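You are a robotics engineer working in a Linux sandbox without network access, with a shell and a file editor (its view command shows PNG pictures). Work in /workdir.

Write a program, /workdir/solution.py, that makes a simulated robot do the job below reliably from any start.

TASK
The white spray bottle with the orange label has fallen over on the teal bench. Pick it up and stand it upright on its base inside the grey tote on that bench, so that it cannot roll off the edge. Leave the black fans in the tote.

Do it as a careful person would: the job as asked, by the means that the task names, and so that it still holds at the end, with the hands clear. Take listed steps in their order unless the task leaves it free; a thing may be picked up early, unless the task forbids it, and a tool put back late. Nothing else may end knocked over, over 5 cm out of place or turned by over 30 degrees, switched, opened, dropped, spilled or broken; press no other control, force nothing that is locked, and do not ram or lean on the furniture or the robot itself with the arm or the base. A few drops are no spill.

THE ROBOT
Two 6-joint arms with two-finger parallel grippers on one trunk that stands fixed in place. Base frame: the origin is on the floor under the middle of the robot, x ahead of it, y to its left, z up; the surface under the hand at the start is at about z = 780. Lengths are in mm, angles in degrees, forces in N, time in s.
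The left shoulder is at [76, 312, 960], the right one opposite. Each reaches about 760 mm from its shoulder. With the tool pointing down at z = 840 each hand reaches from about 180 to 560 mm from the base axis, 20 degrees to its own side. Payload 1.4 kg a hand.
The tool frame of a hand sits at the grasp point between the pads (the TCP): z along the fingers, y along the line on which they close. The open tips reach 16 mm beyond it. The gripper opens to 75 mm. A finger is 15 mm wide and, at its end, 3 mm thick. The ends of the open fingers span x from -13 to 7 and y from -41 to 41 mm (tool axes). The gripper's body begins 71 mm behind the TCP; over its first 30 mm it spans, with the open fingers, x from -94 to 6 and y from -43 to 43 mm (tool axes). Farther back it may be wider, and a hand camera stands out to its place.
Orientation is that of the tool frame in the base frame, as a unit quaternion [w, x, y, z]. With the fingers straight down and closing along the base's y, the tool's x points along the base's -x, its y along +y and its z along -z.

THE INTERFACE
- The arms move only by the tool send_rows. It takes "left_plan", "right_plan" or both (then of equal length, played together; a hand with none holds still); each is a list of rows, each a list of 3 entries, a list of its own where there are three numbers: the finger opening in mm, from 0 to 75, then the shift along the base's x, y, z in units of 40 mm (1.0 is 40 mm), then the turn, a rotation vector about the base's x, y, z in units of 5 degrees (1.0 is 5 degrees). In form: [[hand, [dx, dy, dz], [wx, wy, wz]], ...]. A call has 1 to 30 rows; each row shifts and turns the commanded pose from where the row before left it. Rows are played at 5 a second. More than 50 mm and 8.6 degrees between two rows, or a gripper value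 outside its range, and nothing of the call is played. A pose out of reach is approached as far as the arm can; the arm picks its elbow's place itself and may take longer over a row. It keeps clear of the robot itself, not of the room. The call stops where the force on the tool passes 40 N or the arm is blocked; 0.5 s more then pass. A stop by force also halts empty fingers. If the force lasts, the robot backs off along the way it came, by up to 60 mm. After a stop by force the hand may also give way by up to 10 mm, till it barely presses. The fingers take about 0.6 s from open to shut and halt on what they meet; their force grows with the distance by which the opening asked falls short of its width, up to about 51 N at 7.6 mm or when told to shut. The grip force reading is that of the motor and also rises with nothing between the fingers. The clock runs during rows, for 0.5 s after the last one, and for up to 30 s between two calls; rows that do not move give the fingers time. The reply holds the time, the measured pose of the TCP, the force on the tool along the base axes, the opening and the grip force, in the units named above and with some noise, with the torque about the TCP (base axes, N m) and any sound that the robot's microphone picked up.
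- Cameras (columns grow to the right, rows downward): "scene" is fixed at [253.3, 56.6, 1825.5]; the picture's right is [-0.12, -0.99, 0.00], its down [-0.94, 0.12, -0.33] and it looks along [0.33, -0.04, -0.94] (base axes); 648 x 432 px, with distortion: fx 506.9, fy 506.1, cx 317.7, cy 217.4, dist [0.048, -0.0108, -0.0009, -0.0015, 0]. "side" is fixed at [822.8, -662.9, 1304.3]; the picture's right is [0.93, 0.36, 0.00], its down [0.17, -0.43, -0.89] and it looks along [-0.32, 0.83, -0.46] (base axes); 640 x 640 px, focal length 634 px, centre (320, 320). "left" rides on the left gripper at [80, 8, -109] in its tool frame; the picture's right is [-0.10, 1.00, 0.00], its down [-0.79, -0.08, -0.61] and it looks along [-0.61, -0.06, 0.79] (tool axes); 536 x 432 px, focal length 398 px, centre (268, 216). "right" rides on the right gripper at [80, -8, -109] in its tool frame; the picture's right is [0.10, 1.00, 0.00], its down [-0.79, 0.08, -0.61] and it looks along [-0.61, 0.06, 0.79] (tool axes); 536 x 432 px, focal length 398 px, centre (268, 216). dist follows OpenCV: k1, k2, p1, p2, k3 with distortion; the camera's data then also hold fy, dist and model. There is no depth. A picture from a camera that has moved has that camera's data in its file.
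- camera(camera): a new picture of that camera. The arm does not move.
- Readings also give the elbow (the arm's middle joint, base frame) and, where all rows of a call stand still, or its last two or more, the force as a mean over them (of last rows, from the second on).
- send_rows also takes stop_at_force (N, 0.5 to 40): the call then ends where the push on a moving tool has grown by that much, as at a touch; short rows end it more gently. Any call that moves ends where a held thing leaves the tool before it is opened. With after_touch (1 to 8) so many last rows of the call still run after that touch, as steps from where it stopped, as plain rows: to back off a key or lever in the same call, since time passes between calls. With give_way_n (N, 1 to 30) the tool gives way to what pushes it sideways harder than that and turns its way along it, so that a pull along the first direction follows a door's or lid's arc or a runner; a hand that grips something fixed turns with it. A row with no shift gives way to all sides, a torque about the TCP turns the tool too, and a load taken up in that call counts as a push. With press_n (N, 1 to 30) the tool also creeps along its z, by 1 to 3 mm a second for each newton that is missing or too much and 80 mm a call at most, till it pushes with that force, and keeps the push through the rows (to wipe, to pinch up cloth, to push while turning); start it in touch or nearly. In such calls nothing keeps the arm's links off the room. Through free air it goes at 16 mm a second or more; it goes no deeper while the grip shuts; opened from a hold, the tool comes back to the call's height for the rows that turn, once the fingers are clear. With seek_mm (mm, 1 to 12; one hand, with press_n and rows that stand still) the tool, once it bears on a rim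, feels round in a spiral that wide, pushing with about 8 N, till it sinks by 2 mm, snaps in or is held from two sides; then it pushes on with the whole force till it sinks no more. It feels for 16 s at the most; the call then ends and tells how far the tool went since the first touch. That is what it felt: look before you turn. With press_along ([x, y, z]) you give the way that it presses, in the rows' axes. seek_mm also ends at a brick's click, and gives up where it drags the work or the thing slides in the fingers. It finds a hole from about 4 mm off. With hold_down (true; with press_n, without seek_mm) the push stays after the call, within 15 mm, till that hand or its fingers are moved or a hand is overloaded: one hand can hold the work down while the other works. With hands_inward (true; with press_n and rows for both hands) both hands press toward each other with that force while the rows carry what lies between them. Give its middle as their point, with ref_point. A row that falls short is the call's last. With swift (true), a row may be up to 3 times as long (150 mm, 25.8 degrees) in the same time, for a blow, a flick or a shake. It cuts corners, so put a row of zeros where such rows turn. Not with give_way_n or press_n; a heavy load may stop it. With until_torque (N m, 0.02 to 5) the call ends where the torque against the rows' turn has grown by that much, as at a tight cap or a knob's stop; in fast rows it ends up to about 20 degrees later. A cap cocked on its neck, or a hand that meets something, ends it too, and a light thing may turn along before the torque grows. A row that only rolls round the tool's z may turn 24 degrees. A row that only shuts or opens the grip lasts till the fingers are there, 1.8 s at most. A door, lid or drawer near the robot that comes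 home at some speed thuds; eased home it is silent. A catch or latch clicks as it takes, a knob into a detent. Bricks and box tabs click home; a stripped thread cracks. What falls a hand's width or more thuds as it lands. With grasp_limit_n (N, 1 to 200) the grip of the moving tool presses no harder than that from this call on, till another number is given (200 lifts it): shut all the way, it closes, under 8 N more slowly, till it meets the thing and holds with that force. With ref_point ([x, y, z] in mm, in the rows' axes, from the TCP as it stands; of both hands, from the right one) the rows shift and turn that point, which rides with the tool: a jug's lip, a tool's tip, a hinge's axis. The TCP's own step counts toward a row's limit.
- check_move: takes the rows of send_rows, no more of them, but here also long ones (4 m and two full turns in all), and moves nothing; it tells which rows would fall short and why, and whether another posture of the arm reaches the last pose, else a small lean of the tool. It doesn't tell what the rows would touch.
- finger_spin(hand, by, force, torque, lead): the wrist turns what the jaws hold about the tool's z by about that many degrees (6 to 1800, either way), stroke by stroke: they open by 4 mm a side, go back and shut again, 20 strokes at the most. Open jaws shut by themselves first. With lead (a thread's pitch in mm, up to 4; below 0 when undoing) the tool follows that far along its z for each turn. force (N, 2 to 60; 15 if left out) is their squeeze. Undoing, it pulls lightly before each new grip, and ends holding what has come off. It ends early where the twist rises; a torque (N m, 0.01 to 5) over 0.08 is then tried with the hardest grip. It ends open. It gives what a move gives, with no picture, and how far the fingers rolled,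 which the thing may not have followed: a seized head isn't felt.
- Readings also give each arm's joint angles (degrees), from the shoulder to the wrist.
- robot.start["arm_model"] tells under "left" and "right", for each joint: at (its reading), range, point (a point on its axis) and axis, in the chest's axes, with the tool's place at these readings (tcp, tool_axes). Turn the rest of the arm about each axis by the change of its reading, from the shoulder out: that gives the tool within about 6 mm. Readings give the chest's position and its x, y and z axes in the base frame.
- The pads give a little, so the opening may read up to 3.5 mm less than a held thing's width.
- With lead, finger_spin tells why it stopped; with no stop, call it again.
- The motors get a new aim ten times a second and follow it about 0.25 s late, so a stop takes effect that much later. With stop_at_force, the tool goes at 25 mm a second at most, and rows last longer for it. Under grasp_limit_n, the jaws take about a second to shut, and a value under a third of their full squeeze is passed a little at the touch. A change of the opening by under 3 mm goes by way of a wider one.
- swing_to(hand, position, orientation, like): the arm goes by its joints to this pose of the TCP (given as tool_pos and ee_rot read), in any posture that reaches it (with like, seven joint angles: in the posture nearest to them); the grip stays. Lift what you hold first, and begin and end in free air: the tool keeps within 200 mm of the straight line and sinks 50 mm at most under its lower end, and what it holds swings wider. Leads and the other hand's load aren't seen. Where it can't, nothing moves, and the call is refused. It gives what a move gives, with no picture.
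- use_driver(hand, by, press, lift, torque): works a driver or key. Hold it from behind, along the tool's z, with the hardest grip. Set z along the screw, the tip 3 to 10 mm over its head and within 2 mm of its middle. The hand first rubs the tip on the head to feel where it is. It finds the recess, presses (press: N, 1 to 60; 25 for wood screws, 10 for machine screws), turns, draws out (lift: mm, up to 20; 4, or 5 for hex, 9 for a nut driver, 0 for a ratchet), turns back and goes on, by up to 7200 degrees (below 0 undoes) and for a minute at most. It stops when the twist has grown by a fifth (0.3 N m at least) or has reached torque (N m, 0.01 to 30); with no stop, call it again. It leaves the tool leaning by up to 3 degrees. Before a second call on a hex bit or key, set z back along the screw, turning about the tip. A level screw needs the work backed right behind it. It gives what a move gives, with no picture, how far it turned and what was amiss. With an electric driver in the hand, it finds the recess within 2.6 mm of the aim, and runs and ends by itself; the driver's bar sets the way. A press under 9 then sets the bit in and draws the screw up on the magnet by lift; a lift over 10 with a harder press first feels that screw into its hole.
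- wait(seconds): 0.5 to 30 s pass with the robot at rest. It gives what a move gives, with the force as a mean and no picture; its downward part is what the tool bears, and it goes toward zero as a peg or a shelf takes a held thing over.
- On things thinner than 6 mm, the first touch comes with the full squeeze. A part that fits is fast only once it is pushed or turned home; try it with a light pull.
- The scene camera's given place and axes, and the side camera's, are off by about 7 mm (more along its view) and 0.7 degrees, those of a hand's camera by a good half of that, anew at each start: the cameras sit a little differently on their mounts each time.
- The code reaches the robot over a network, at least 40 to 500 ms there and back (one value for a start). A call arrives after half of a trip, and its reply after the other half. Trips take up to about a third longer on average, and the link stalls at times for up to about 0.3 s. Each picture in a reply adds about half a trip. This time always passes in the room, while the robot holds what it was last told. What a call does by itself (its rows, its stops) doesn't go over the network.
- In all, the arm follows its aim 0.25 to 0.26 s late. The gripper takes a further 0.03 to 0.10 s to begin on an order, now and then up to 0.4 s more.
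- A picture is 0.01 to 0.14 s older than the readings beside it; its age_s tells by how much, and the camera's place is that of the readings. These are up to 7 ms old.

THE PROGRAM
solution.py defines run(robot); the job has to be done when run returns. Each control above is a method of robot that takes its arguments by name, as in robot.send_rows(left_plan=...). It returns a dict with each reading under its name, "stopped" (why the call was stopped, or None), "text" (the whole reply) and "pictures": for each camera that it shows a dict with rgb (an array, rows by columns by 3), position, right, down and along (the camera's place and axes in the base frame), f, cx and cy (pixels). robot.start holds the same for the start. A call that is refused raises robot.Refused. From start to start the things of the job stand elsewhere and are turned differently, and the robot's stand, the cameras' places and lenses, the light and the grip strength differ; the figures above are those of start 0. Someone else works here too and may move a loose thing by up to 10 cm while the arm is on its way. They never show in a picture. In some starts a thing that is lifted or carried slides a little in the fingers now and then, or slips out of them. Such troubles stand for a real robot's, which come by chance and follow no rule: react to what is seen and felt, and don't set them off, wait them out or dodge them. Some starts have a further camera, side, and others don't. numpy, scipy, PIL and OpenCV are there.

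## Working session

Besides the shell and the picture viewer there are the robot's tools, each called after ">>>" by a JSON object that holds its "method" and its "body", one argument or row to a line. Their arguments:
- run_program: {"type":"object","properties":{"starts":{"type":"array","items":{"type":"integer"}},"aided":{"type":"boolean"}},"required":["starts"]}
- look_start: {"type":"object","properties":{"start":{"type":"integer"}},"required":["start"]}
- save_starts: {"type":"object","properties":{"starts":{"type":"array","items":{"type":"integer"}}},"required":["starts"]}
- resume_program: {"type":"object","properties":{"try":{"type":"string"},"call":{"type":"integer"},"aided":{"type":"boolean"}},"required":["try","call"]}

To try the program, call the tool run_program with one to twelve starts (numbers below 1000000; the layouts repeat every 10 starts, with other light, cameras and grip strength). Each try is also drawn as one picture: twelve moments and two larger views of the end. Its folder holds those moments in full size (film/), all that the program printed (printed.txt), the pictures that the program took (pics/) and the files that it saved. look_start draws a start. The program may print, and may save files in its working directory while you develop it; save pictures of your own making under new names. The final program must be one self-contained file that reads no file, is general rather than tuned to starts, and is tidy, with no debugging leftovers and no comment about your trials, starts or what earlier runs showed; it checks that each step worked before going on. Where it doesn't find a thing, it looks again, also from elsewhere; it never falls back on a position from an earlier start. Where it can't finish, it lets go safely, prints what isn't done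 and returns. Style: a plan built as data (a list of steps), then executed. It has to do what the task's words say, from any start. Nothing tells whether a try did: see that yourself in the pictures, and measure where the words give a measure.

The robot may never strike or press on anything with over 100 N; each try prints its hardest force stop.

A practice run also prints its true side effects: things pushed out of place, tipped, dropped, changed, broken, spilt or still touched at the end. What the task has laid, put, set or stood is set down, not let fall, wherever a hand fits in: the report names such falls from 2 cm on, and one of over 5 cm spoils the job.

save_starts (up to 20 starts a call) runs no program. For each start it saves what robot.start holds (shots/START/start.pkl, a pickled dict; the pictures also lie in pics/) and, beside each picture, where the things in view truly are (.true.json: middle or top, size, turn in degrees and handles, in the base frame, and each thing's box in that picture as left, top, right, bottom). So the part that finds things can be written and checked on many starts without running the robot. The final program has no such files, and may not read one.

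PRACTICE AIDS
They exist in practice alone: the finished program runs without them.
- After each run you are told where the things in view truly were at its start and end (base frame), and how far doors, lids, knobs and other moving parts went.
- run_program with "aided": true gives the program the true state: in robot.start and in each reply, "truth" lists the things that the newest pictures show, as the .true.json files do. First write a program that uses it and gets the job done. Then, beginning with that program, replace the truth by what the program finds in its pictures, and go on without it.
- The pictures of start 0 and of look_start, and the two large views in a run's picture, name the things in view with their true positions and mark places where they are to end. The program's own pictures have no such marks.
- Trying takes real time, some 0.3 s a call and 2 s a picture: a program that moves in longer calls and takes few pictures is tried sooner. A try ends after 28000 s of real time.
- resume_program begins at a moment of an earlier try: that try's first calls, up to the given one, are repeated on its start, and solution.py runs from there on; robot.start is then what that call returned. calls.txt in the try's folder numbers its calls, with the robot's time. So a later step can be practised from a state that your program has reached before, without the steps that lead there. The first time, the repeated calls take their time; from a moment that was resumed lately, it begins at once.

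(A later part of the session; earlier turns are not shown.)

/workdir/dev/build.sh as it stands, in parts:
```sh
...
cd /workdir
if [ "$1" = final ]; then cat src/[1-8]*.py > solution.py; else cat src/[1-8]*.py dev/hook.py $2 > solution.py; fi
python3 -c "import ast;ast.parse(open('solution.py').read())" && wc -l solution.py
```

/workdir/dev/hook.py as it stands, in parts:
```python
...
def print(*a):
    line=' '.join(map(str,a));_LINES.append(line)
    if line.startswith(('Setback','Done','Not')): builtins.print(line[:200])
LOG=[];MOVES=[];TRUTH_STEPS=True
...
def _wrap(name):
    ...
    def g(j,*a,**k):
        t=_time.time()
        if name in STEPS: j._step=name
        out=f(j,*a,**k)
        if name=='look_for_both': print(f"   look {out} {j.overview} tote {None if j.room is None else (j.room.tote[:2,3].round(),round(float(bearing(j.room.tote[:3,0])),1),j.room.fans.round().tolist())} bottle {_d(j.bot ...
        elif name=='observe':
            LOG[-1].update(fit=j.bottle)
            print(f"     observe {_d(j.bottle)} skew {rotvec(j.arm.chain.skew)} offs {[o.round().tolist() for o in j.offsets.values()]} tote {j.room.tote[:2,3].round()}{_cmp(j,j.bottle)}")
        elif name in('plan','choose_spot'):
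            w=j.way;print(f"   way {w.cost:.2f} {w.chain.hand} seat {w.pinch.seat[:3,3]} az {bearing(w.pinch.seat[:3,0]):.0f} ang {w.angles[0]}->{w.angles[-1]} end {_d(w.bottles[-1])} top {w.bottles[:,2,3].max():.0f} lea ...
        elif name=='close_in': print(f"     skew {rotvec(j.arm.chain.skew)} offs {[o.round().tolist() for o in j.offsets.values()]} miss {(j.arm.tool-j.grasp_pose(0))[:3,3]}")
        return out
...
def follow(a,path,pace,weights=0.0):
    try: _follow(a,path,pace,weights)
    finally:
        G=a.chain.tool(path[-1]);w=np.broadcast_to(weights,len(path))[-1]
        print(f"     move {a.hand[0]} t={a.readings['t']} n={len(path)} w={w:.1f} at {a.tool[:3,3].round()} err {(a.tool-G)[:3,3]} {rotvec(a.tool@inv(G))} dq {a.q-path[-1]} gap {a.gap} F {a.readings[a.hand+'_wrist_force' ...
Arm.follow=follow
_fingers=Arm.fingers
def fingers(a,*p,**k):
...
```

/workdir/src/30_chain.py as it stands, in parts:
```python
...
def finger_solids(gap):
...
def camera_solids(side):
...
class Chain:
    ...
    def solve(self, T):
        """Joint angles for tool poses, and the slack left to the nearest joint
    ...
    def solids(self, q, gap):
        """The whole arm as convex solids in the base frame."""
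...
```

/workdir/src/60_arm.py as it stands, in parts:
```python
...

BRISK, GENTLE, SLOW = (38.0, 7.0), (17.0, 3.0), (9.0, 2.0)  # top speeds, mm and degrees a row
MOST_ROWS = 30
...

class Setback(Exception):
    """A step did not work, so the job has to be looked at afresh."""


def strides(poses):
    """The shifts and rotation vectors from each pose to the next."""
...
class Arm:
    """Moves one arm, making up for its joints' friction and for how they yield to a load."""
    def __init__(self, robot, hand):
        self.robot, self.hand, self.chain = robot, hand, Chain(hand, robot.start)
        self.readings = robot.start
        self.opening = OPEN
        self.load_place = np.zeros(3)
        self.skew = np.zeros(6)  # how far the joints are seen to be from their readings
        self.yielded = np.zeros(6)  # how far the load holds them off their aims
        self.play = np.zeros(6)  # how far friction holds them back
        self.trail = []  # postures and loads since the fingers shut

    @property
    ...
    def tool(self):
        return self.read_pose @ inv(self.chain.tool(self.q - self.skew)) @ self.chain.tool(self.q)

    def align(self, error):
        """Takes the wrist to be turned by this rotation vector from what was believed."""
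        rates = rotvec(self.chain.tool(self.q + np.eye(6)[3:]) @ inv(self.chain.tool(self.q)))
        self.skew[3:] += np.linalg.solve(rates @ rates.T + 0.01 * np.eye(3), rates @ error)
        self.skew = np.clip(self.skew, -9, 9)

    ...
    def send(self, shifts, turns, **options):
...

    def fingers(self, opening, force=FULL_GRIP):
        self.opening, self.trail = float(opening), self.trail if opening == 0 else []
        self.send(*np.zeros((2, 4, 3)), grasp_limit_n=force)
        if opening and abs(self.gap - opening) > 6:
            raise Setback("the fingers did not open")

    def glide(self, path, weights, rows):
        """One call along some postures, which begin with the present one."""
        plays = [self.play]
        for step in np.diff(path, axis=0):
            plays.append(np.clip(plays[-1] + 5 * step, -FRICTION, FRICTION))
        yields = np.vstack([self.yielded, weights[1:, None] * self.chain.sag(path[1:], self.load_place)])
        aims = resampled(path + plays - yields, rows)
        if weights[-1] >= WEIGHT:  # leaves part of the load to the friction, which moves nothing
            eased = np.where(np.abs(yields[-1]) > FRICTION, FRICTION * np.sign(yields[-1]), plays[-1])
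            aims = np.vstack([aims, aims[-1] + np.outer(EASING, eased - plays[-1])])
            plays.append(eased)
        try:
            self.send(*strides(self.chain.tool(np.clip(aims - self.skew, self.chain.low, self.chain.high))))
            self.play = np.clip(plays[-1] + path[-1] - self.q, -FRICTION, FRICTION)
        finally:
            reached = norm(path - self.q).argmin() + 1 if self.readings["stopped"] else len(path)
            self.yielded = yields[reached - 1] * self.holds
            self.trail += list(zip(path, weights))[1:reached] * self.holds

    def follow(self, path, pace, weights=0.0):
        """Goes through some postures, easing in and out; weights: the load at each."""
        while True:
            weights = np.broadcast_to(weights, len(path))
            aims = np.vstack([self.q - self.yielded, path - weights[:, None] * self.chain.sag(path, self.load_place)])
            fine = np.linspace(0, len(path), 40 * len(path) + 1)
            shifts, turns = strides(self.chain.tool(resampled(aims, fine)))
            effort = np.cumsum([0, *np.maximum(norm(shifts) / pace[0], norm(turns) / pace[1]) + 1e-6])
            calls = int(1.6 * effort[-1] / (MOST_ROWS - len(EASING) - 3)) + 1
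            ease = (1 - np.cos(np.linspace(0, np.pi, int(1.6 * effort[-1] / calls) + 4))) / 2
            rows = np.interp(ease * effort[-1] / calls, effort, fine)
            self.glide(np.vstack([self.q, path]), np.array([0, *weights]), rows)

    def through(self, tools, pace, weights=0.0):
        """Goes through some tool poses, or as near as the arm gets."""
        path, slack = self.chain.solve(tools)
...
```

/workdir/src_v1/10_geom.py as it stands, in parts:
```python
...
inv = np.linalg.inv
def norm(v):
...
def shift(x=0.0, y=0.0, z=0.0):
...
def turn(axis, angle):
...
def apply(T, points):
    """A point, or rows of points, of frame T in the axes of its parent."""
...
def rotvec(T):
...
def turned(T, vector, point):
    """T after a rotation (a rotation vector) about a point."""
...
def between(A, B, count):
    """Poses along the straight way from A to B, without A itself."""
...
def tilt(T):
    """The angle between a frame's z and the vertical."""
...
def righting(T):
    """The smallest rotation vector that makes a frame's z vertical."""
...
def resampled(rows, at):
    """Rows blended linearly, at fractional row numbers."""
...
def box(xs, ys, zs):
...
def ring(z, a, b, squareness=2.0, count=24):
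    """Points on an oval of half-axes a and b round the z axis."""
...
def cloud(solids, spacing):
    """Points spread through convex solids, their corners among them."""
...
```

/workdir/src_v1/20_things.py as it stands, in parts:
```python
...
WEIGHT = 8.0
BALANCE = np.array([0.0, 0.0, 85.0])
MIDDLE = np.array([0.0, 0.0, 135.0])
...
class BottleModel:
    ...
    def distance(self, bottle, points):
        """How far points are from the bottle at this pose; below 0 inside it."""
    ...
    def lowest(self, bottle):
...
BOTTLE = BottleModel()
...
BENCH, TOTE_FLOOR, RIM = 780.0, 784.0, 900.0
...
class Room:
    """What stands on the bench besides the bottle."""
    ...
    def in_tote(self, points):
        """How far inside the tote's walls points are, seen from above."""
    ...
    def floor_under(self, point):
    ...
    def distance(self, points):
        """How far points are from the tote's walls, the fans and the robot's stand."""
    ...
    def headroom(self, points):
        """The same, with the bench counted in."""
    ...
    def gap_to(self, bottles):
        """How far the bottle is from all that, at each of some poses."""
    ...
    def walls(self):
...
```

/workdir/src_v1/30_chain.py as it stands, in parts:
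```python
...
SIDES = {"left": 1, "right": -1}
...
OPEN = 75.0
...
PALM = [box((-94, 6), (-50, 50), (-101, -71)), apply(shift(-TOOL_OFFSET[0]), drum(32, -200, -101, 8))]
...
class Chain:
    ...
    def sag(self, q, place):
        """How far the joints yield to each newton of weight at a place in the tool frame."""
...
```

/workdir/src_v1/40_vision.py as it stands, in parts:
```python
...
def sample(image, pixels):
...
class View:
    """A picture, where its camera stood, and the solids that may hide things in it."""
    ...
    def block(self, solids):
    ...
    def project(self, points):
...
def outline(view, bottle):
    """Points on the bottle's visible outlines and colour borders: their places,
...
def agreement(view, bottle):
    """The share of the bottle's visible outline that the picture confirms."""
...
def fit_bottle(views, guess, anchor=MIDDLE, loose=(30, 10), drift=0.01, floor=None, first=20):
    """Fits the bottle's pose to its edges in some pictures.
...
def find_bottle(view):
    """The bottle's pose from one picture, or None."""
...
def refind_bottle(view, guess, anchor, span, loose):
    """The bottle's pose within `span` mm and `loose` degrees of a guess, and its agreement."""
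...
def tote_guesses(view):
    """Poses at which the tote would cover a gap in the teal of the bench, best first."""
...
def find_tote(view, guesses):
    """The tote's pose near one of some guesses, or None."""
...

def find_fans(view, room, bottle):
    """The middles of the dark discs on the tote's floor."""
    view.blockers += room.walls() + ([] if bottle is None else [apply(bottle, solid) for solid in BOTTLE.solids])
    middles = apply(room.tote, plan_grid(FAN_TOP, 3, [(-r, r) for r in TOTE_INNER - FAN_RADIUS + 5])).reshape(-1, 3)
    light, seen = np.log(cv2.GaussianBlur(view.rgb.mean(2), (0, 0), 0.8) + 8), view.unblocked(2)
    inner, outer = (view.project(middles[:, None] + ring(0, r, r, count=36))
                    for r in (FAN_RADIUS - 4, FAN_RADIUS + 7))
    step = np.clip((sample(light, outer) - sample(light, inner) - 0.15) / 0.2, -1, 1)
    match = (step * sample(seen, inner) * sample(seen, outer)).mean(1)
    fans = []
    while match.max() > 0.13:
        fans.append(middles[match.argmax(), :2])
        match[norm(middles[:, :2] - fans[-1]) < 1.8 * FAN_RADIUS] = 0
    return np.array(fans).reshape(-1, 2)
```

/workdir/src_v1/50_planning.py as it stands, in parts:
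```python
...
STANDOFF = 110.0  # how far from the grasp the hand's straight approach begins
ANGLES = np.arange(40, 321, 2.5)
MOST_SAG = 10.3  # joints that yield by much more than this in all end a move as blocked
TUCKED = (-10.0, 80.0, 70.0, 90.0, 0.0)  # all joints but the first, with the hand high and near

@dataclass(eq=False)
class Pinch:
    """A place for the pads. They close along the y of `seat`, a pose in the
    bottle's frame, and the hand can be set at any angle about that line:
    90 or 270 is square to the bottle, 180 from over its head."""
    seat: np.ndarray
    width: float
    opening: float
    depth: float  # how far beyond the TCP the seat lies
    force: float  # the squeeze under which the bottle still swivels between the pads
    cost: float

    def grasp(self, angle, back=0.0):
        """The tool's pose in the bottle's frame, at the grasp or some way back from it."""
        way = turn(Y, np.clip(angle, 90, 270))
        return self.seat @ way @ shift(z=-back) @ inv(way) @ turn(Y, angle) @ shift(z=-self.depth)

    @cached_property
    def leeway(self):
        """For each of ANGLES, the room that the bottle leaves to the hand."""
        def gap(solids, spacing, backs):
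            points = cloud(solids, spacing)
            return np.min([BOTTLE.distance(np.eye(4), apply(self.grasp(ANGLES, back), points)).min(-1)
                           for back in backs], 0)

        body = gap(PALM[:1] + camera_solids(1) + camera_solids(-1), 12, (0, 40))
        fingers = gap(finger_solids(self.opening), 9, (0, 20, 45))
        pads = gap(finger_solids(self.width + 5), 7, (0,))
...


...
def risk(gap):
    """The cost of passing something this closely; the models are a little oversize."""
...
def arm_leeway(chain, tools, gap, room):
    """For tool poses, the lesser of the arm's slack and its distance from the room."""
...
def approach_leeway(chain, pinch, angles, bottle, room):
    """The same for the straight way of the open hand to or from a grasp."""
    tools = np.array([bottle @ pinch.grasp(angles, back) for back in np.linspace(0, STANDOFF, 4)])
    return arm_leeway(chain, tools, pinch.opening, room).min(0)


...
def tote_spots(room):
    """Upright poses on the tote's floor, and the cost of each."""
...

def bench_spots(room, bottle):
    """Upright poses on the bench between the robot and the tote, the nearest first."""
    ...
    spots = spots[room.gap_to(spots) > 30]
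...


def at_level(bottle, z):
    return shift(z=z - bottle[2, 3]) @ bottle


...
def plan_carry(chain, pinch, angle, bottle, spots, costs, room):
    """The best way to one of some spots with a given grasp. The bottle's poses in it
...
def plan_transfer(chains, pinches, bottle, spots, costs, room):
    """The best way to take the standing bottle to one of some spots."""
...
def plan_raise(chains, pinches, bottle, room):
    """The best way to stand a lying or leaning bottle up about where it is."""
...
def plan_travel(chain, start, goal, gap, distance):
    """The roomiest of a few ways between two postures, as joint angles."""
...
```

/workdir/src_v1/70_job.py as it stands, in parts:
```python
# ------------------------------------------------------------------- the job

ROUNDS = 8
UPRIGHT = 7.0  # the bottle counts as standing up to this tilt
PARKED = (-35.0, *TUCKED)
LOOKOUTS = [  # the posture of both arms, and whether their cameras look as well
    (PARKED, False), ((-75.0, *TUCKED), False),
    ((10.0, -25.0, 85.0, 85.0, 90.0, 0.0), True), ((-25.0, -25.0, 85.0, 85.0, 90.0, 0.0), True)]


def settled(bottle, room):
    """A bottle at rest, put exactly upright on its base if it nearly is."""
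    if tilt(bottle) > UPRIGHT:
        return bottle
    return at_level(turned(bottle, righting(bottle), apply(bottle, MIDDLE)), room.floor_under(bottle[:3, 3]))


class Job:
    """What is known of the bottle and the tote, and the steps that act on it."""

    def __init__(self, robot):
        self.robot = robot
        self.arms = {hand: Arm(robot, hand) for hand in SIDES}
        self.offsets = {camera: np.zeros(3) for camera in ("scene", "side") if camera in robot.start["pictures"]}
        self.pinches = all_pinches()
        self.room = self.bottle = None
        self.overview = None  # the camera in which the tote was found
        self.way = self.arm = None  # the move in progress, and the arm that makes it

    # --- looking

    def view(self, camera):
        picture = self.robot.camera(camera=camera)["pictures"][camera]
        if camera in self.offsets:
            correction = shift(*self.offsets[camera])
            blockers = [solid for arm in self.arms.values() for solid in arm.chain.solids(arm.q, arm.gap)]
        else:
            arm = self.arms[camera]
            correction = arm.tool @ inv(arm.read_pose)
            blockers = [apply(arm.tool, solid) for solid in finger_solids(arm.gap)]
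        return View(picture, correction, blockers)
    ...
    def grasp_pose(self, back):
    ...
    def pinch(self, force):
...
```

```bash
cd /workdir; cat > dev/ed.py <<'EOF'
def sub(p,old,new):
    s=open(p).read();assert s.count(old)==1,(p,old,s.count(old));open(p,'w').write(s.replace(old,new))
def cut(p,a,b,new):
    s=open(p).read();i=s.index(a);j=s.index(b,i) if b else len(s);open(p,'w').write(s[:i]+new+s[j:])
EOF
python3 - <<'EOF'
exec(open('dev/ed.py').read())
p='src/60_arm.py'
cut(p,"BRISK, GENTLE","class Setback",'''BRISK, GENTLE, SLOW = (32.0, 6.0), (17.0, 3.0), (9.0, 2.0)  # top speeds, mm and degrees a row
MOST_ROWS = 30
EASING = (0.0, 0.0, 0.35, 0.7, 1.0)
FULL_GRIP = 200.0


''')
cut(p,"    def fingers(self",None,'''    def fingers(self, opening, force=FULL_GRIP):
        self.opening, self.yielded = float(opening), np.zeros(6)
        self.trail = [(self.q, 0.0)]
        self.send(*np.zeros((2, 4, 3)), grasp_limit_n=force)
        if opening and abs(self.gap - opening) > 6:
            raise Setback("the fingers did not open")

    def glide(self, path, yields, weights):
        """One call, with a posture, its yield and its load for the start and for each row."""
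        path = path + np.linspace(self.q - path[0], 0, len(path))
        plays = [self.play]
        for step in np.diff(path, axis=0):
            plays.append(np.clip(plays[-1] + np.clip(5 * step, -FRICTION, FRICTION), -FRICTION, FRICTION))
        aims, play = path + plays - yields, plays[-1]
        if weights[-1] > 0.85 * WEIGHT:  # leaves part of the load to the friction, which moves nothing
            play = np.where(np.abs(yields[-1]) > FRICTION, FRICTION * np.sign(yields[-1]), play)
            aims = np.vstack([aims, aims[-1] + np.outer(EASING, play - plays[-1])])
        try:
            self.send(*strides(self.chain.tool(np.clip(aims - self.skew, self.chain.low, self.chain.high))))
            self.play = np.clip(play + path[-1] - self.q, -FRICTION, FRICTION)
        finally:
            reached = norm(path - self.q).argmin() if self.readings["stopped"] else len(path) - 1
            self.yielded = yields[reached] * self.holds
            self.trail += list(zip(path, weights))[1:reached + 1]

    def follow(self, path, pace, weights=0.0):
        """Goes through some postures, easing in and out; weights: the load at each."""
        weights = np.broadcast_to(weights, len(path))
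        yields = np.vstack([self.yielded, weights[:, None] * self.chain.sag(path, self.load_place)])
        path, weights = np.vstack([self.q, path]), np.array([self.trail[-1][1], *weights])
        fine = np.linspace(0, len(path) - 1, 40 * len(path))
        shifts, turns = strides(self.chain.tool(resampled(path - yields, fine)))
        effort = np.cumsum([0, *np.maximum(norm(shifts) / pace[0], norm(turns) / pace[1]) + 1e-6])
        calls = int(1.6 * effort[-1] / (MOST_ROWS - len(EASING) - 2)) + 1
        ease = (1 - np.cos(np.linspace(0, np.pi, int(1.6 * effort[-1] / calls) + 4))) / 2
        for call in range(calls):
            rows = np.interp((call + ease) * effort[-1] / calls, effort, fine)
            self.glide(*(resampled(table, rows) for table in (path, yields, weights)))

    def through(self, tools, pace, weights=0.0):
        """Goes through some tool poses, or as near as the arm gets."""
        path, slack = self.chain.solve(tools)
        if slack.min() < -15:
            raise Setback("the way is out of the arm's reach")
        self.follow(path, pace, weights)

    def straight(self, goal, pace, weight=0.0, within=np.inf):
        """Goes straight to a tool pose, and works off the lag till it is within some mm."""
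        self.through(between(self.tool, goal, 8), pace, weight)
        for _ in range(2):
            (miss,), (twist,) = strides(np.array([self.tool, self.chain.tool(self.chain.solve(goal)[0])]))
            if max(norm(miss), 2 * norm(twist)) <= within:
                break
            self.through(goal[None], SLOW, weight)


''')
sub(p,"        self.trail = []  # postures and loads since the fingers shut\n","        self.trail = [(self.q, 0.0)]  # postures and loads since the fingers last moved\n")

p='src/50_planning.py'
sub(p,"MOST_SAG = 10.3 ","MOST_SAG = 11.0 ")
cut(p,"    depth: float","@dataclass\nclass Way",'''    pad: tuple  # where the seat lies in the tool frame
    force: float  # the squeeze under which the bottle still swivels between the pads
    cost: float

    def grasp(self, angle, back=0.0):
        """The tool's pose in the bottle's frame, at the grasp or some way back from it."""
        way = turn(Y, np.clip(angle, 90, 270))
        return self.seat @ way @ shift(z=-back) @ inv(way) @ turn(Y, angle) @ inv(shift(*self.pad))

    def lookout(self, angle):
        """The tool's pose for the first look, from which its camera sees the seat."""
        short = np.clip(angle, 90, 270) - angle
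        return self.grasp(angle + 0.45 * short) @ shift(z=-STANDOFF - 1.5 * np.abs(short))

    @cached_property
    def leeway(self):
        """For each of ANGLES, the room that the bottle leaves to the hand."""
        def gap(solids, spacing, backs, slips=(0,)):
            points = cloud(solids, spacing)
            return np.min([BOTTLE.distance(shift(z=slip), apply(self.grasp(ANGLES, back), points)).min(-1)
                           for back in backs for slip in slips], 0)

        body = gap(PALM[:1] + camera_solids(1) + camera_solids(-1), 12, (0, 40))
        fingers = gap(finger_solids(self.opening), 9, (0, 20, 45))
        pads = gap(finger_solids(self.width + 5), 6, (0,), (0, 4) if self.seat[2, 3] > 240 else (0,))
        return np.where((pads > 0) & (fingers > 0), np.minimum(body, fingers + 8), -np.inf)


def all_pinches():
    """The pads go on the head's flat sides, else round the neck or on the taper under it."""
    head = [Pinch(shift(-2, 0, z) @ turn(Z, azimuth), 24, OPEN, (-5, 0, 4), 20, cost)
            for z, cost in ((249, 0.0), (254, 0.1)) for azimuth in (0, 180)]
    neck = [Pinch(shift(z=z) @ turn(Z, azimuth), width, opening, (0, 0, depth), 28, cost)
            for z, width, opening, depth, cost in (
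                (192, 28, 54, 2, 0.6), (182, 33, 56, 7, 1.2), (172, 45, 60, 8, 1.6),
                (165, 52, 64, 8, 1.8), (158, 59, 70, 8, 2.0))
            for azimuth in range(0, 360, 15)]
    return head + neck


''')
sub(p,'''    tools = np.array([bottle @ pinch.grasp(angles, back) for back in np.linspace(0, STANDOFF, 4)])
    return arm_leeway(chain, tools, pinch.opening, room).min(0)''','''    grasps = [pinch.grasp(angles, back) for back in np.linspace(0, STANDOFF, 5)[:-1]] + [pinch.lookout(angles)]
    return arm_leeway(chain, bottle @ np.array(grasps), pinch.opening, room).min(0)''')
EOF
cd dev; python3 t7.py
```

```text
0 carry cost 0.95 right seat [ -2.   0. 249.] az 0 ang 90.0->90.0 pitch 90->90 end [707. -58. 784.] yaw -15 top 945 gap 27 slack 20 lee 24 load [37. 37. 16. 32.] lean 7 q5 [145. 136.] 3.6
1 raise cost 0.67 left seat [ -2.   0. 249.] az 0 ang 257.5->132.5 pitch 13->48 end [453. 205. 780.] yaw -6 top 833 gap 74 slack 31 lee 25 load 0 lean 6 q5 [101.  98.] 0.8
    [257.5 252.5 242.5 230.  217.5 207.5 197.5 187.5 180.  172.5 165.  157.5 150.  145.  140.  132.5]
1 carry cost 0.94 left seat [ -2.   0. 249.] az 0 ang 100.0->100.0 pitch 80->80 end [682. 113. 784.] yaw 0 top 940 gap 30 slack 7 lee 11 load [14. 14. 11. 11.] lean 0 q5 [103. 112.] 2.6
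2 carry cost 0.85 left seat [ -2.   0. 249.] az 0 ang 90.0->90.0 pitch 90->90 end [697. 112. 784.] yaw 30 top 945 gap 35 slack 19 lee 23 load [17. 16. 23. 33.] lean 7 q5 [118. 149.] 2.7
3 carry cost 1.15 left seat [ -2.   0. 249.] az 0 ang 100.0->100.0 pitch 80->80 end [674.  62. 784.] yaw 15 top 945 gap 27 slack 17 lee 21 load [13. 12. 21. 40.] lean 7 q5 [106. 136.] 2.5
4 raise cost 0.66 left seat [ -2.   0. 249.] az 0 ang 257.5->132.5 pitch 13->48 end [465. 198. 780.] yaw -6 top 833 gap 62 slack 34 lee 28 load 0 lean 6 q5 [101.  98.] 0.5
    [257.5 250.  240.  230.  217.5 207.5 197.5 187.5 180.  172.5 165.  157.5 150.  145.  140.  132.5]
4 carry cost 0.85 left seat [ -2.   0. 249.] az 0 ang 110.0->110.0 pitch 70->70 end [682. 326. 784.] yaw 30 top 945 gap 35 slack 24 lee 28 load [27. 28. 14. 37.] lean 7 q5 [102. 123.] 1.7
5 carry cost 1.75 left seat [ -2.   0. 249.] az 0 ang 80.0->80.0 pitch 100->100 end [724.  12. 784.] yaw 15 top 945 gap 25 slack 0 lee 4 load [ 6.  4.  4. 12.] lean 7 q5 [111. 138.] 2.6
6 raise cost 0.62 left seat [ -2.   0. 249.] az 0 ang 257.5->132.5 pitch 13->48 end [510. 200. 780.] yaw -6 top 833 gap 67 slack 41 lee 28 load 0 lean 6 q5 [101.  97.] 0.7
    [257.5 247.5 237.5 227.5 217.5 207.5 197.5 187.5 180.  172.5 165.  157.5 150.  145.  140.  132.5]
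6 carry cost 1.24 left seat [ -2.   0. 249.] az 0 ang 100.0->100.0 pitch 80->80 end [732. 239. 784.] yaw 30 top 945 gap 28 slack 6 lee 10 load [12. 11. 10. 36.] lean 7 q5 [100. 134.] 2.7
7 raise cost 5.34 left seat [  0.   0. 158.] az 90 ang 52.5->107.5 pitch 64->72 end [619. 168. 784.] yaw -86 top 809 gap 14 slack 5 lee 1 load 0 lean 4 q5 [105. 113.] 4.0
    [ 52.5  57.5  62.5  70.   75.   82.5  87.5  92.5  97.5 102.5 105.  107.5 107.5 107.5 107.5 107.5]
7 carry NONE 0.4
```

```bash
cd /workdir; python3 - <<'EOF'
exec(open('dev/ed.py').read())
p='src/60_arm.py'
sub(p,"        return self.read_pose @ inv(self.chain.tool(self.q - self.skew)) @ self.chain.tool(self.q)\n","        return self.chain.tool(self.q)\n")
sub(p,"rates = rotvec(self.chain.tool(self.q + np.eye(6)[3:]) @ inv(self.chain.tool(self.q)))","rates = rotvec(self.chain.tool(self.q + np.eye(6)[3:]) @ inv(self.tool))")
cut(p,"    def straight(self",None,'''    def settle(self, goal, within, weight=0.0):
        """Works off what the tool lags behind a pose, till that is within some mm."""
        for _ in range(2):
            (miss,), (twist,) = strides(np.array([self.tool, self.chain.tool(self.chain.solve(goal)[0])]))
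            if max(norm(miss), 2 * norm(twist)) > within:
                self.through(goal[None], SLOW, weight)


''')
p='src/40_vision.py'
sub(p,"def find_fans(view, room, bottle):\n    \"\"\"The middles of the dark discs on the tote's floor.\"\"\"","def find_fans(view, room, bottle, least=0.13):\n    \"\"\"The middles of the dark discs on the tote's floor that show at least this share of their edge.\"\"\"")
sub(p,"while match.max() > 0.13:","while match.max() > least:")
p='src/50_planning.py'
cut(p,"def bench_spots(","def at_level(",'''def bench_spots(room, view):
    """Upright poses in front of the robot where a picture shows the bench to be bare."""
    x, y, yaw = box((400, 480), (-140, 0, 140), (-30, 30)).T
    spots = shift(x, y, BENCH) @ turn(Z, yaw)
    round_it = np.vstack([ring(0, radius, radius) for radius in (25, 50, 75)])
    bare = sample(view.teal, view.project(apply(spots, round_it))).mean(-1) > 0.9
    return spots[bare & (room.gap_to(spots) > 30)]


''')
open('src/70_job.py','w').write('''# ------------------------------------------------------------------- the job

ROUNDS = 9
UPRIGHT = 7.0  # the bottle counts as standing up to this tilt
RELAY_COST = 2.0  # for standing the bottle on the bench on its way, to take it anew
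PARKED = (-35.0, *TUCKED)
LOOKOUTS = [  # the posture of both arms, and whether their cameras look as well
    (PARKED, False), ((-75.0, *TUCKED), False),
    ((10.0, -25.0, 85.0, 85.0, 90.0, 0.0), True), ((-25.0, -25.0, 85.0, 85.0, 90.0, 0.0), True)]


def settled(view, bottle, room):
    """A bottle at rest, moved along the line of sight onto what it rests on,
    and put exactly upright if it nearly is."""
    floor = room.floor_under(bottle[:3, 3])
    if abs(BOTTLE.lowest(bottle) - floor) < 40:
        bottle = fit_bottle([view], bottle, floor=floor, first=6)[0]
    if tilt(bottle) < UPRIGHT and abs(bottle[2, 3] - floor) < 40:
        bottle = at_level(turned(bottle, righting(bottle), apply(bottle, MIDDLE)), floor)
    return bottle


class Job:
    """What is known of the bottle and the tote, and the steps that act on it."""

    def __init__(self, robot):
        self.robot = robot
        self.arms = {hand: Arm(robot, hand) for hand in SIDES}
        self.fixed = [camera for camera in ("scene", "side") if camera in robot.start["pictures"]]
        self.offsets = {}  # how far each fixed camera is seen to be from its given place
        self.pinches = all_pinches()
        self.room = self.bottle = None
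        self.overview = None  # the camera in which the tote was found
        self.bare_spots = self.relays = None  # places on the bench; those in use, with their costs
        self.way = self.arm = self.angle = None  # the move in progress, its arm, its angle on the bottle

    # --- looking

    def view(self, camera):
        picture = self.robot.camera(camera=camera)["pictures"][camera]
        if camera in self.fixed:
            correction = shift(*self.offsets[camera])
            blockers = [solid for arm in self.arms.values() for solid in arm.chain.solids(arm.q, arm.gap)]
        else:
            arm = self.arms[camera]
            correction = arm.tool @ inv(arm.read_pose)
            blockers = [apply(arm.tool, solid) for solid in finger_solids(arm.gap)]
        return View(picture, correction, blockers)

    def look_for_both(self, cameras):
        """Finds the tote and the bottle anew; tells whether both were seen."""
        self.offsets = {camera: np.zeros(3) for camera in self.fixed}
        room = bottle = None
        for camera in cameras:
            view = self.view(camera)
            tote = None if room else find_tote(view, tote_guesses(view))
            if tote is not None:
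                self.overview, room = camera, Room(tote, [])
            view.block(room.walls() if room else [])
            if bottle is None:
                bottle, witness = find_bottle(view), view
            if tote is not None:
                room.fans, self.bare_spots = find_fans(view, room, bottle), bench_spots(room, view)
            if room and bottle is not None:
                self.room, self.bottle = room, settled(witness, bottle, room)
                return True
        self.room, self.bottle = room or self.room, bottle
        return False

    def survey(self):
        if self.room is None:
            self.look_for_both(self.fixed)
        for posture, with_hands in LOOKOUTS:
            for arm in self.arms.values():
                self.travel(arm, np.array(posture))
            if self.look_for_both([*self.fixed, *(self.arms if with_hands else ())]):
                return
        raise Setback("the bottle and the tote were not both found")

    @property
    def seat(self):
        return self.way.pinch.seat[:3, 3]

    def sight(self, span, loose):
        """The bottle's pose as the working hand's camera shows it."""
        bottle, share = refind_bottle(self.view(self.arm.hand), self.bottle, self.seat, span, loose)
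        if share < 0.35:
            raise Setback("the hand's camera does not show the bottle where it should be")
        return bottle

    def align_hand(self, seen, actual):
        """Learns the wrist's skew from how the bottle, truly turned like `actual`, appears to the
        hand's camera. Places the bottle by that, and tells how far its seat then is from `actual`."""
        tool = self.arm.tool
        self.arm.align(rotvec(actual @ inv(seen)))
        self.bottle = self.arm.tool @ inv(tool) @ seen
        return apply(self.bottle, self.seat) - apply(actual, self.seat)

    def move_camera(self, camera, step):
        """Takes a camera to be off by this much more, and with it what it has shown."""
        if camera in self.fixed:
            self.offsets[camera] = self.offsets[camera] + step
        if camera == self.overview:
            self.room = Room(shift(*step[:2]) @ self.room.tote, self.room.fans + step[:2])

    def track_tote(self, view):
        """Follows the tote and the fans to where a new picture shows them."""
        view.blockers += [apply(self.bottle, solid) for solid in BOTTLE.solids]
        tote = find_tote(view, [self.room.tote])
        tote = find_tote(view, tote_guesses(view)) if tote is None else tote
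        if tote is None:
            return
        known = np.column_stack([self.room.fans, np.zeros(len(self.room.fans))])
        self.room = Room(tote, apply(tote @ inv(self.room.tote), known)[:, :2])
        for fan in find_fans(view, self.room, None, least=0.35):
            if norm(self.room.fans - fan).min(initial=np.inf) > 20:
                self.room.fans = np.vstack([self.room.fans, fan])

    def observe(self):
        """Measures the held bottle's tilt, and the tote's place beside it, from outside."""
        views = [self.view(camera) for camera in self.fixed]
        for view in views:
            view.block(self.room.walls())
        bottle, drifts = fit_bottle(views, self.bottle, self.seat, loose=(1, 4), drift=10, first=16)
        sure = [agreement(view, shift(*-drift) @ bottle) > 0.5 for view, drift in zip(views, drifts)]
        step = self.align_hand(self.bottle, bottle) if any(sure) else np.zeros(3)
        for camera, view, drift in zip(self.fixed, views, drifts * np.array(sure)[:, None] + step):
            self.move_camera(camera, drift)
            if camera == self.overview:
                view.eye = view.eye + drift
                self.track_tote(view)

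    def check_unmoved(self):
        if self.overview not in self.fixed:
            return
        view, tote = self.view(self.overview), self.room.tote
        view.block(self.room.walls())
        if len(outline(view, self.bottle)[0]) > 60:
            bottle = fit_bottle([view], self.bottle, loose=(6, 3), first=8)[0]
            if agreement(view, bottle) < 0.4:
                raise Setback("the bottle is no longer where it was")
        self.track_tote(view)
        if norm((self.room.tote - tote)[:2, 3]) > 15:
            raise Setback("the tote is no longer where it was")

    # --- moving the empty hand

    def distance(self, points):
        """How far points are from everything; what is not yet found may stand anywhere."""
        if self.room is None or self.bottle is None:
            return points[..., 2] - BENCH - 270
        return np.minimum(self.room.headroom(points), BOTTLE.distance(self.bottle, points))

    def travel(self, arm, posture):
        if np.abs(arm.q - posture).max() > 4:
            arm.follow(plan_travel(arm.chain, arm.q, posture, arm.opening, self.distance)[1:], BRISK)
        if np.abs(arm.q - posture).max() > 8:
            raise Setback(f"the {arm.hand} arm did not get where it was sent")

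    def go_near(self):
        """Takes the open hand to where it first looks at the bottle."""
        self.arm.fingers(self.way.pinch.opening)
        self.travel(self.arm, self.arm.chain.solve(self.bottle @ self.way.pinch.lookout(self.angle))[0])

    def grasp_poses(self, *backs):
        return self.bottle @ np.array([self.way.pinch.grasp(self.angle, back) for back in backs])

    def locate(self, span, loose):
        """Places the untouched bottle, and the room with it, by the hand's camera."""
        step = self.align_hand(self.sight(span, loose), self.bottle)
        if norm(step) > span + 12:
            raise Setback("the bottle has moved")
        for camera in {self.overview, *self.fixed}:
            self.move_camera(camera, step)

    def close_in(self):
        """Brings the pads to their seat in stages, guided by the hand's camera."""
        self.locate(40, 5)
        self.arm.through(self.grasp_poses(80, 65, 50), GENTLE)
        self.locate(12, 3)
        self.arm.through(self.grasp_poses(40, 20, 0), GENTLE)
        for tolerance in (2.5, 4, 7):
            self.locate(8, 3)
            goal, = self.grasp_poses(0)
            if norm((goal - self.arm.tool)[:3, 3]) < tolerance:
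                return
            self.arm.settle(goal, 2)
        raise Setback("the pads do not get to their seat")

    def withdraw(self):
        """Takes the open hand back from the bottle, and upward where that has more room."""
        tool, pinch = self.arm.tool, self.way.pinch
        bottle = tool @ inv(pinch.grasp(self.angle))
        ways = [between(tool, shift(z=rise) @ bottle @ pinch.grasp(self.angle, STANDOFF), 8)
                for rise in (25, 0, 60, 120)]

        def cost(way):
            beside = BOTTLE.distance(bottle, self.arm.chain.points(self.arm.chain.solve(way)[0], self.arm.opening))
            leeway = arm_leeway(self.arm.chain, way, self.arm.opening, self.room)
            return np.minimum(risk(leeway), 5).sum() + np.minimum(risk(beside.min(-1) + 8), 5).sum()

        self.arm.through(ways[np.argmin([cost(way) + i / 4 for i, way in enumerate(ways)])], GENTLE)

    # --- moving the bottle

    def pinch(self, force):
        self.arm.fingers(0, force)
        if not self.way.pinch.width * 0.6 < self.arm.gap < self.way.pinch.width + 7:
            raise Setback(f"the fingers shut on {self.arm.gap:.0f} mm, not on their seat")
        self.bottle = self.sight(8, 3)

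    def move_bottle(self, goals, pace, weights, within=np.inf):
        """Moves the held bottle through some poses, and sees how it then sits in the fingers."""
        grasp = inv(self.bottle) @ self.arm.tool
        self.arm.load_place = apply(inv(grasp), BALANCE)
        try:
            self.arm.through(goals @ grasp, pace, weights)
            self.arm.settle(goals[-1] @ grasp, within, np.ravel(weights)[-1])
        finally:
            self.bottle = self.arm.tool @ inv(grasp)
        self.bottle = self.sight(10, 3)

    def bring(self, goal, within):
        self.move_bottle(between(self.bottle, goal, 8), GENTLE, WEIGHT, within)

    def lift(self):
        """Takes the bottle's weight on the spot, and then lifts it to the carrying level."""
        start = self.bottle
        self.move_bottle(np.array([start, shift(z=25) @ start]), GENTLE, [0.8 * WEIGHT, WEIGHT], within=10)
        self.bring(at_level(start, self.way.bottles[1][2, 3]), within=10)
        self.observe()

    def spots(self):
        """Where the bottle may be stood next, and the cost of each place."""
        return [np.concatenate(pair) for pair in zip(tote_spots(self.room), self.relays)]

    def choose_spot(self):
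        """Plans the rest of the way anew from what is known by now."""
        way = plan_carry(self.arm.chain, self.way.pinch, self.angle, self.bottle, *self.spots(), self.room)
        if way.chain is None:
            raise Setback("no free spot can be reached with this grasp")
        self.way = way
        if abs(way.bottles[1][2, 3] - self.bottle[2, 3]) > 20:
            self.bring(way.bottles[1], within=10)

    def carry_over(self):
        """Brings the bottle over its spot, following the tote if that is seen elsewhere."""
        for _ in range(5):
            tote = self.room.tote
            self.bring(self.way.bottles[2], within=6)
            self.observe()
            self.way.bottles[2:] = over, spot = self.room.tote @ inv(tote) @ self.way.bottles[2:]
            if norm((self.room.tote - tote)[:2, 3]) > 25 or self.room.gap_to(spot) < 5:
                self.choose_spot()
            elif norm((over - self.bottle)[:2, 3]) < 8:
                return
        raise Setback("the bottle does not come to hang over its spot")

    def lower(self):
        """Lowers the bottle till it is just over its spot, and then hands its weight to the floor."""
        spot = self.way.bottles[3]
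        self.bring(shift(z=32) @ spot, within=5)
        self.move_bottle(shift(z=[-2, -2]) @ spot, SLOW, [WEIGHT, 0])

    def tip_up(self):
        """Raises the bottle's head while its base stays down and it swivels between the pads."""
        pinch, planned = self.way.pinch, self.way.bottles
        bottles = shift(*apply(self.bottle, self.seat) - apply(planned[0], self.seat)) @ planned
        parts = np.linspace(0, 1, len(bottles))
        weights = WEIGHT * BALANCE[2] / self.seat[2] * np.clip(1.5 - 2 * parts, 0, 1)
        self.arm.load_place = np.array(pinch.pad)
        self.arm.through((bottles @ pinch.grasp(self.way.angles))[1:], GENTLE, weights[1:])
        self.angle = self.way.angles[-1]
        self.bottle = self.arm.tool @ inv(pinch.grasp(self.angle))
        self.bottle = self.sight(20, 8)

    def steady(self):
        """Makes sure that the held bottle is upright, moving its head over its base if not. The arm
        bears no load by now and is too soft to hold one up, so the base rests on something."""
        for tolerance in (3, 3, 4, UPRIGHT):
            self.observe()
            base = self.bottle[:3, 3]
            if BOTTLE.lowest(self.bottle) > self.room.floor_under(base) + 35:
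                raise Setback("the bottle has come to rest on something else")
            if tilt(self.bottle) < tolerance:
                return
            self.move_bottle(between(self.bottle, turned(self.bottle, righting(self.bottle), base), 4), SLOW, 0.0)
        raise Setback("the bottle does not come to stand on its base")

    def release(self):
        self.arm.fingers(self.way.pinch.opening)

    # --- ending a move that went wrong

    def put_back(self):
        """Takes a bottle that is still held, and does not stand, back the way it came."""
        path, weights = map(np.array, zip(*self.arm.trail[::-1]))
        base = self.bottle[:3, 3]
        stands = weights[0] == 0 and tilt(self.bottle) < UPRIGHT and base[2] < self.room.floor_under(base) + 35
        if self.arm.holds and not stands:
            self.arm.follow(path, GENTLE, weights)
            self.angle = self.way.angles[0]
        if self.arm.holds:
            self.bottle = self.arm.tool @ inv(self.way.pinch.grasp(self.angle))

    def put_down(self):
        """Lowers a bottle that still hangs in the fingers onto whatever is under it."""
        if self.arm.holds and self.arm.trail[-1][1] > 0:
            bottle = self.arm.tool @ inv(self.way.pinch.grasp(self.angle))
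            goal = shift(z=BENCH - BOTTLE.lowest(bottle)) @ self.arm.tool
            self.arm.through(np.array([goal, goal]), SLOW, [self.arm.trail[-1][1], 0])

    def back_off(self):
        self.way.pinch.cost += 0.25
        near = self.arm.opening == 0 or norm(apply(self.bottle, self.seat) - self.arm.tool[:3, 3]) < 90
        for action in [self.put_back, self.put_down, self.release, self.withdraw] * bool(near):
            try:
                action()
            except Setback as setback:
                print(f"While backing off: {setback}")

    # --- the plan

    def is_done(self):
        return (tilt(self.bottle) < UPRIGHT and self.room.in_tote(self.bottle[:3, 3]) > 15
                and self.room.gap_to(self.bottle) > -10)

    def choose_way(self):
        """A bottle that does not stand is stood up first. One that stands goes to the tote,
        or to a place on the bench from which that is much easier."""
        chains = [arm.chain for arm in self.arms.values()]
        if tilt(self.bottle) > UPRIGHT:
            return plan_raise(chains, self.pinches, self.bottle, self.room)
        self.relays = self.bare_spots[:0], np.zeros(0)
        way = plan_transfer(chains, self.pinches, self.bottle, *self.spots(), self.room)
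        if way.cost > 1.5 + RELAY_COST:
            onward = [plan_transfer(chains, self.pinches, spot, *self.spots(), self.room).cost
                      for spot in self.bare_spots]
            self.relays = self.bare_spots, RELAY_COST + np.array(onward)
            way = plan_transfer(chains, self.pinches, self.bottle, *self.spots(), self.room)
        return way

    def plan(self):
        """The next move, as a list of steps: what each does, its method and its arguments."""
        self.way = self.choose_way()
        if self.way.chain is None:
            raise Setback("no arm has a clear way to move the bottle")
        self.arm, self.angle = self.arms[self.way.chain.hand], self.way.angles[0]
        approach = [("go near the bottle", self.go_near),
                    ("check that nothing has moved", self.check_unmoved),
                    ("close in on the bottle", self.close_in)]
        stand_up = [("pinch it lightly", self.pinch, self.way.pinch.force),
                    ("tip it up", self.tip_up)]
        carry = [("pinch it firmly", self.pinch, FULL_GRIP),
                 ("lift it", self.lift),
                 ("choose its spot", self.choose_spot),
                 ("carry it over the spot", self.carry_over),
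                 ("lower it", self.lower)]
        leave = [("check that it stands", self.steady),
                 ("let go of it", self.release),
                 ("take the hand away", self.withdraw)]
        return approach + (stand_up if tilt(self.bottle) > UPRIGHT else carry) + leave


def run(robot):
    job = Job(robot)
    for rounds_left in reversed(range(ROUNDS)):
        job.arm = None
        try:
            job.survey()
            if job.is_done():
                print("Done: the bottle stands upright in the tote.")
                return
            for what, action, *arguments in job.plan() if rounds_left else []:
                print(f"Step: {what}")
                action(*arguments)
        except Setback as setback:
            print(f"Setback: {setback}")
            if job.arm:
                job.back_off()
    print("Not done: the bottle was not seen to stand upright in the tote.")
''')
p='dev/hook.py'
sub(p,"skew {rotvec(j.arm.chain.skew)} offs {[o.round().tolist() for o in j.offsets.values()]} tote","skew {j.arm.skew[3:]} offs {[o.round().tolist() for o in j.offsets.values()]} fans {len(j.room.fans)} tote")
sub(p,"skew {rotvec(j.arm.chain.skew)} offs {[o.round().tolist() for o in j.offsets.values()]} miss {(j.arm.tool-j.grasp_pose(0))[:3,3]}","skew {j.arm.skew[3:]} offs {[o.round().tolist() for o in j.offsets.values()]} miss {(j.arm.tool-j.grasp_poses(0)[0])[:3,3]}")
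sub(p,"gap {a.gap} F {a.readings[a.hand+'_wrist_force']}\")","gap {a.gap}\"+(f\" lag {a.lag()} model {a.yielded[1:4]}\" if w else ''))")
sub(p,"_fingers=Arm.fingers",'''_send0=Arm.send
def send(a,shifts,turns,**k):
    if not hasattr(a,'cmd'): a.cmd=a.read_pose
    for s,t in zip(shifts,turns): a.cmd=shift(*s)@turned(a.cmd,t,a.cmd[:3,3])
    try: _send0(a,shifts,turns,**k)
    finally:
        if a.readings['stopped']: a.cmd=a.read_pose
Arm.send=send
Arm.lag=lambda a:(a.q-a.skew-a.chain.solve(a.cmd)[0])[1:4]
_fingers=Arm.fingers''')
sub(p,"('Setback','Done','Not')","('Setback','Done','Not','While')")
EOF
dev/build.sh dev
```

```text
1552 solution.py
```

>>> {"method": "run_program", "body": {
  "starts": [5,6,1],
  "aided": true
}}

```text
start 5: the program ran to its end; ended at 103 s after 41 calls; force stops 0; side effects: none; picture: runs/011_start5/film.png
truly, at the start (base frame, mm): spray bottle middle [612.0, 150.0, 915.0], turned 0.0 degrees; grey fan tote 3 top [780.0, -114.0, 784.0], turned 0.0 degrees; spare fan middle [837.0, -112.0, 793.0], turned 45.0 degrees; spray bottle trigger middle [576.0, 150.0, 1005.0], turned to -0.0 degrees (shut 0.0, open 20.0)
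truly, at the end (base frame, mm): spray bottle middle [707.0, 12.0, 919.0], turned 12.0 degrees; grey fan tote 3 top [780.0, -114.0, 784.0], turned 0.0 degrees; spare fan middle [837.0, -112.0, 793.0], turned 45.0 degrees
truly, parts that move: spray bottle trigger turns from 0 (shut) to 20 (open) degrees: -0 at the start, -0 to -0 on the way, -0 at the end
Done: the bottle stands upright in the tote.

start 6: the program ran to its end; ended at 299 s after 114 calls; force stops 0; side effects: none; picture: runs/011_start6/film.png
truly, at the start (base frame, mm): spray bottle middle [397.0, 199.0, 833.0], turned -77.0 degrees; grey fan tote 3 top [780.0, 153.0, 784.0], turned 0.0 degrees; spare fan middle [837.0, 155.0, 793.0], turned 45.0 degrees; spray bottle trigger middle [305.0, 202.0, 799.0], turned to -0.0 degrees (shut 0.0, open 20.0)
truly, at the end (base frame, mm): spray bottle middle [733.0, 225.0, 919.0], turned -45.0 degrees; grey fan tote 3 top [780.0, 153.0, 784.0], turned 0.0 degrees; spare fan middle [837.0, 155.0, 793.0], turned 45.0 degrees
truly, parts that move: spray bottle trigger turns from 0 (shut) to 20 (open) degrees: -0 at the start, -0 to -0 on the way, -0 at the end
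Setback: the fingers shut on 31 mm, not on their seat
Setback: the move was stopped: stopped in row 18 (left hand): the arm was blocked; the commanded pose is now the measured one
Setback: the move was stopped: stopped in row 20 (left hand): the arm was blocked; the commanded pose is now the measured one
While backing off: the move was stopped: stopped in row 23 (left hand): the arm was blocked; the commanded pose is now the measured one
Done: the bottle stands upright in the tote.

start 1: the program ran to its end; ended at 385 s after 131 calls; force stops 1, the hardest at 40 N; side effects: none; picture: runs/011_start1/film.png
truly, at the start (base frame, mm): spray bottle middle [340.0, 204.0, 833.0], turned -78.0 degrees; grey fan tote 3 top [730.0, 43.0, 784.0], turned 0.0 degrees; spare fan middle [787.0, 45.0, 793.0], turned 45.0 degrees; spray bottle trigger middle [249.0, 207.0, 799.0], turned to -0.0 degrees (shut 0.0, open 20.0)
truly, at the end (base frame, mm): spray bottle middle [666.0, 138.0, 919.0], turned 29.0 degrees; grey fan tote 3 top [730.0, 43.0, 784.0], turned 0.0 degrees; spare fan middle [787.0, 45.0, 793.0], turned 45.0 degrees
truly, parts that move: spray bottle trigger turns from 0 (shut) to 20 (open) degrees: -0 at the start, -0 to -0 on the way, -0 at the end
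Setback: the move was stopped: stopped in row 9 (left hand): the arm was blocked; the commanded pose is now the measured one
Setback: the move was stopped: stopped in row 29 (left hand): the arm was blocked; the commanded pose is now the measured one
Setback: the move was stopped: stopped in row 18 (left hand): the arm was blocked; the commanded pose is now the measured one
While backing off: the move was stopped: stopped in row 1 (left hand): the force on the tool passed its limit at 40 N (the readings are from after the stop); the commanded pose is now the measured one
Done: the bottle stands upright in the tote.
```

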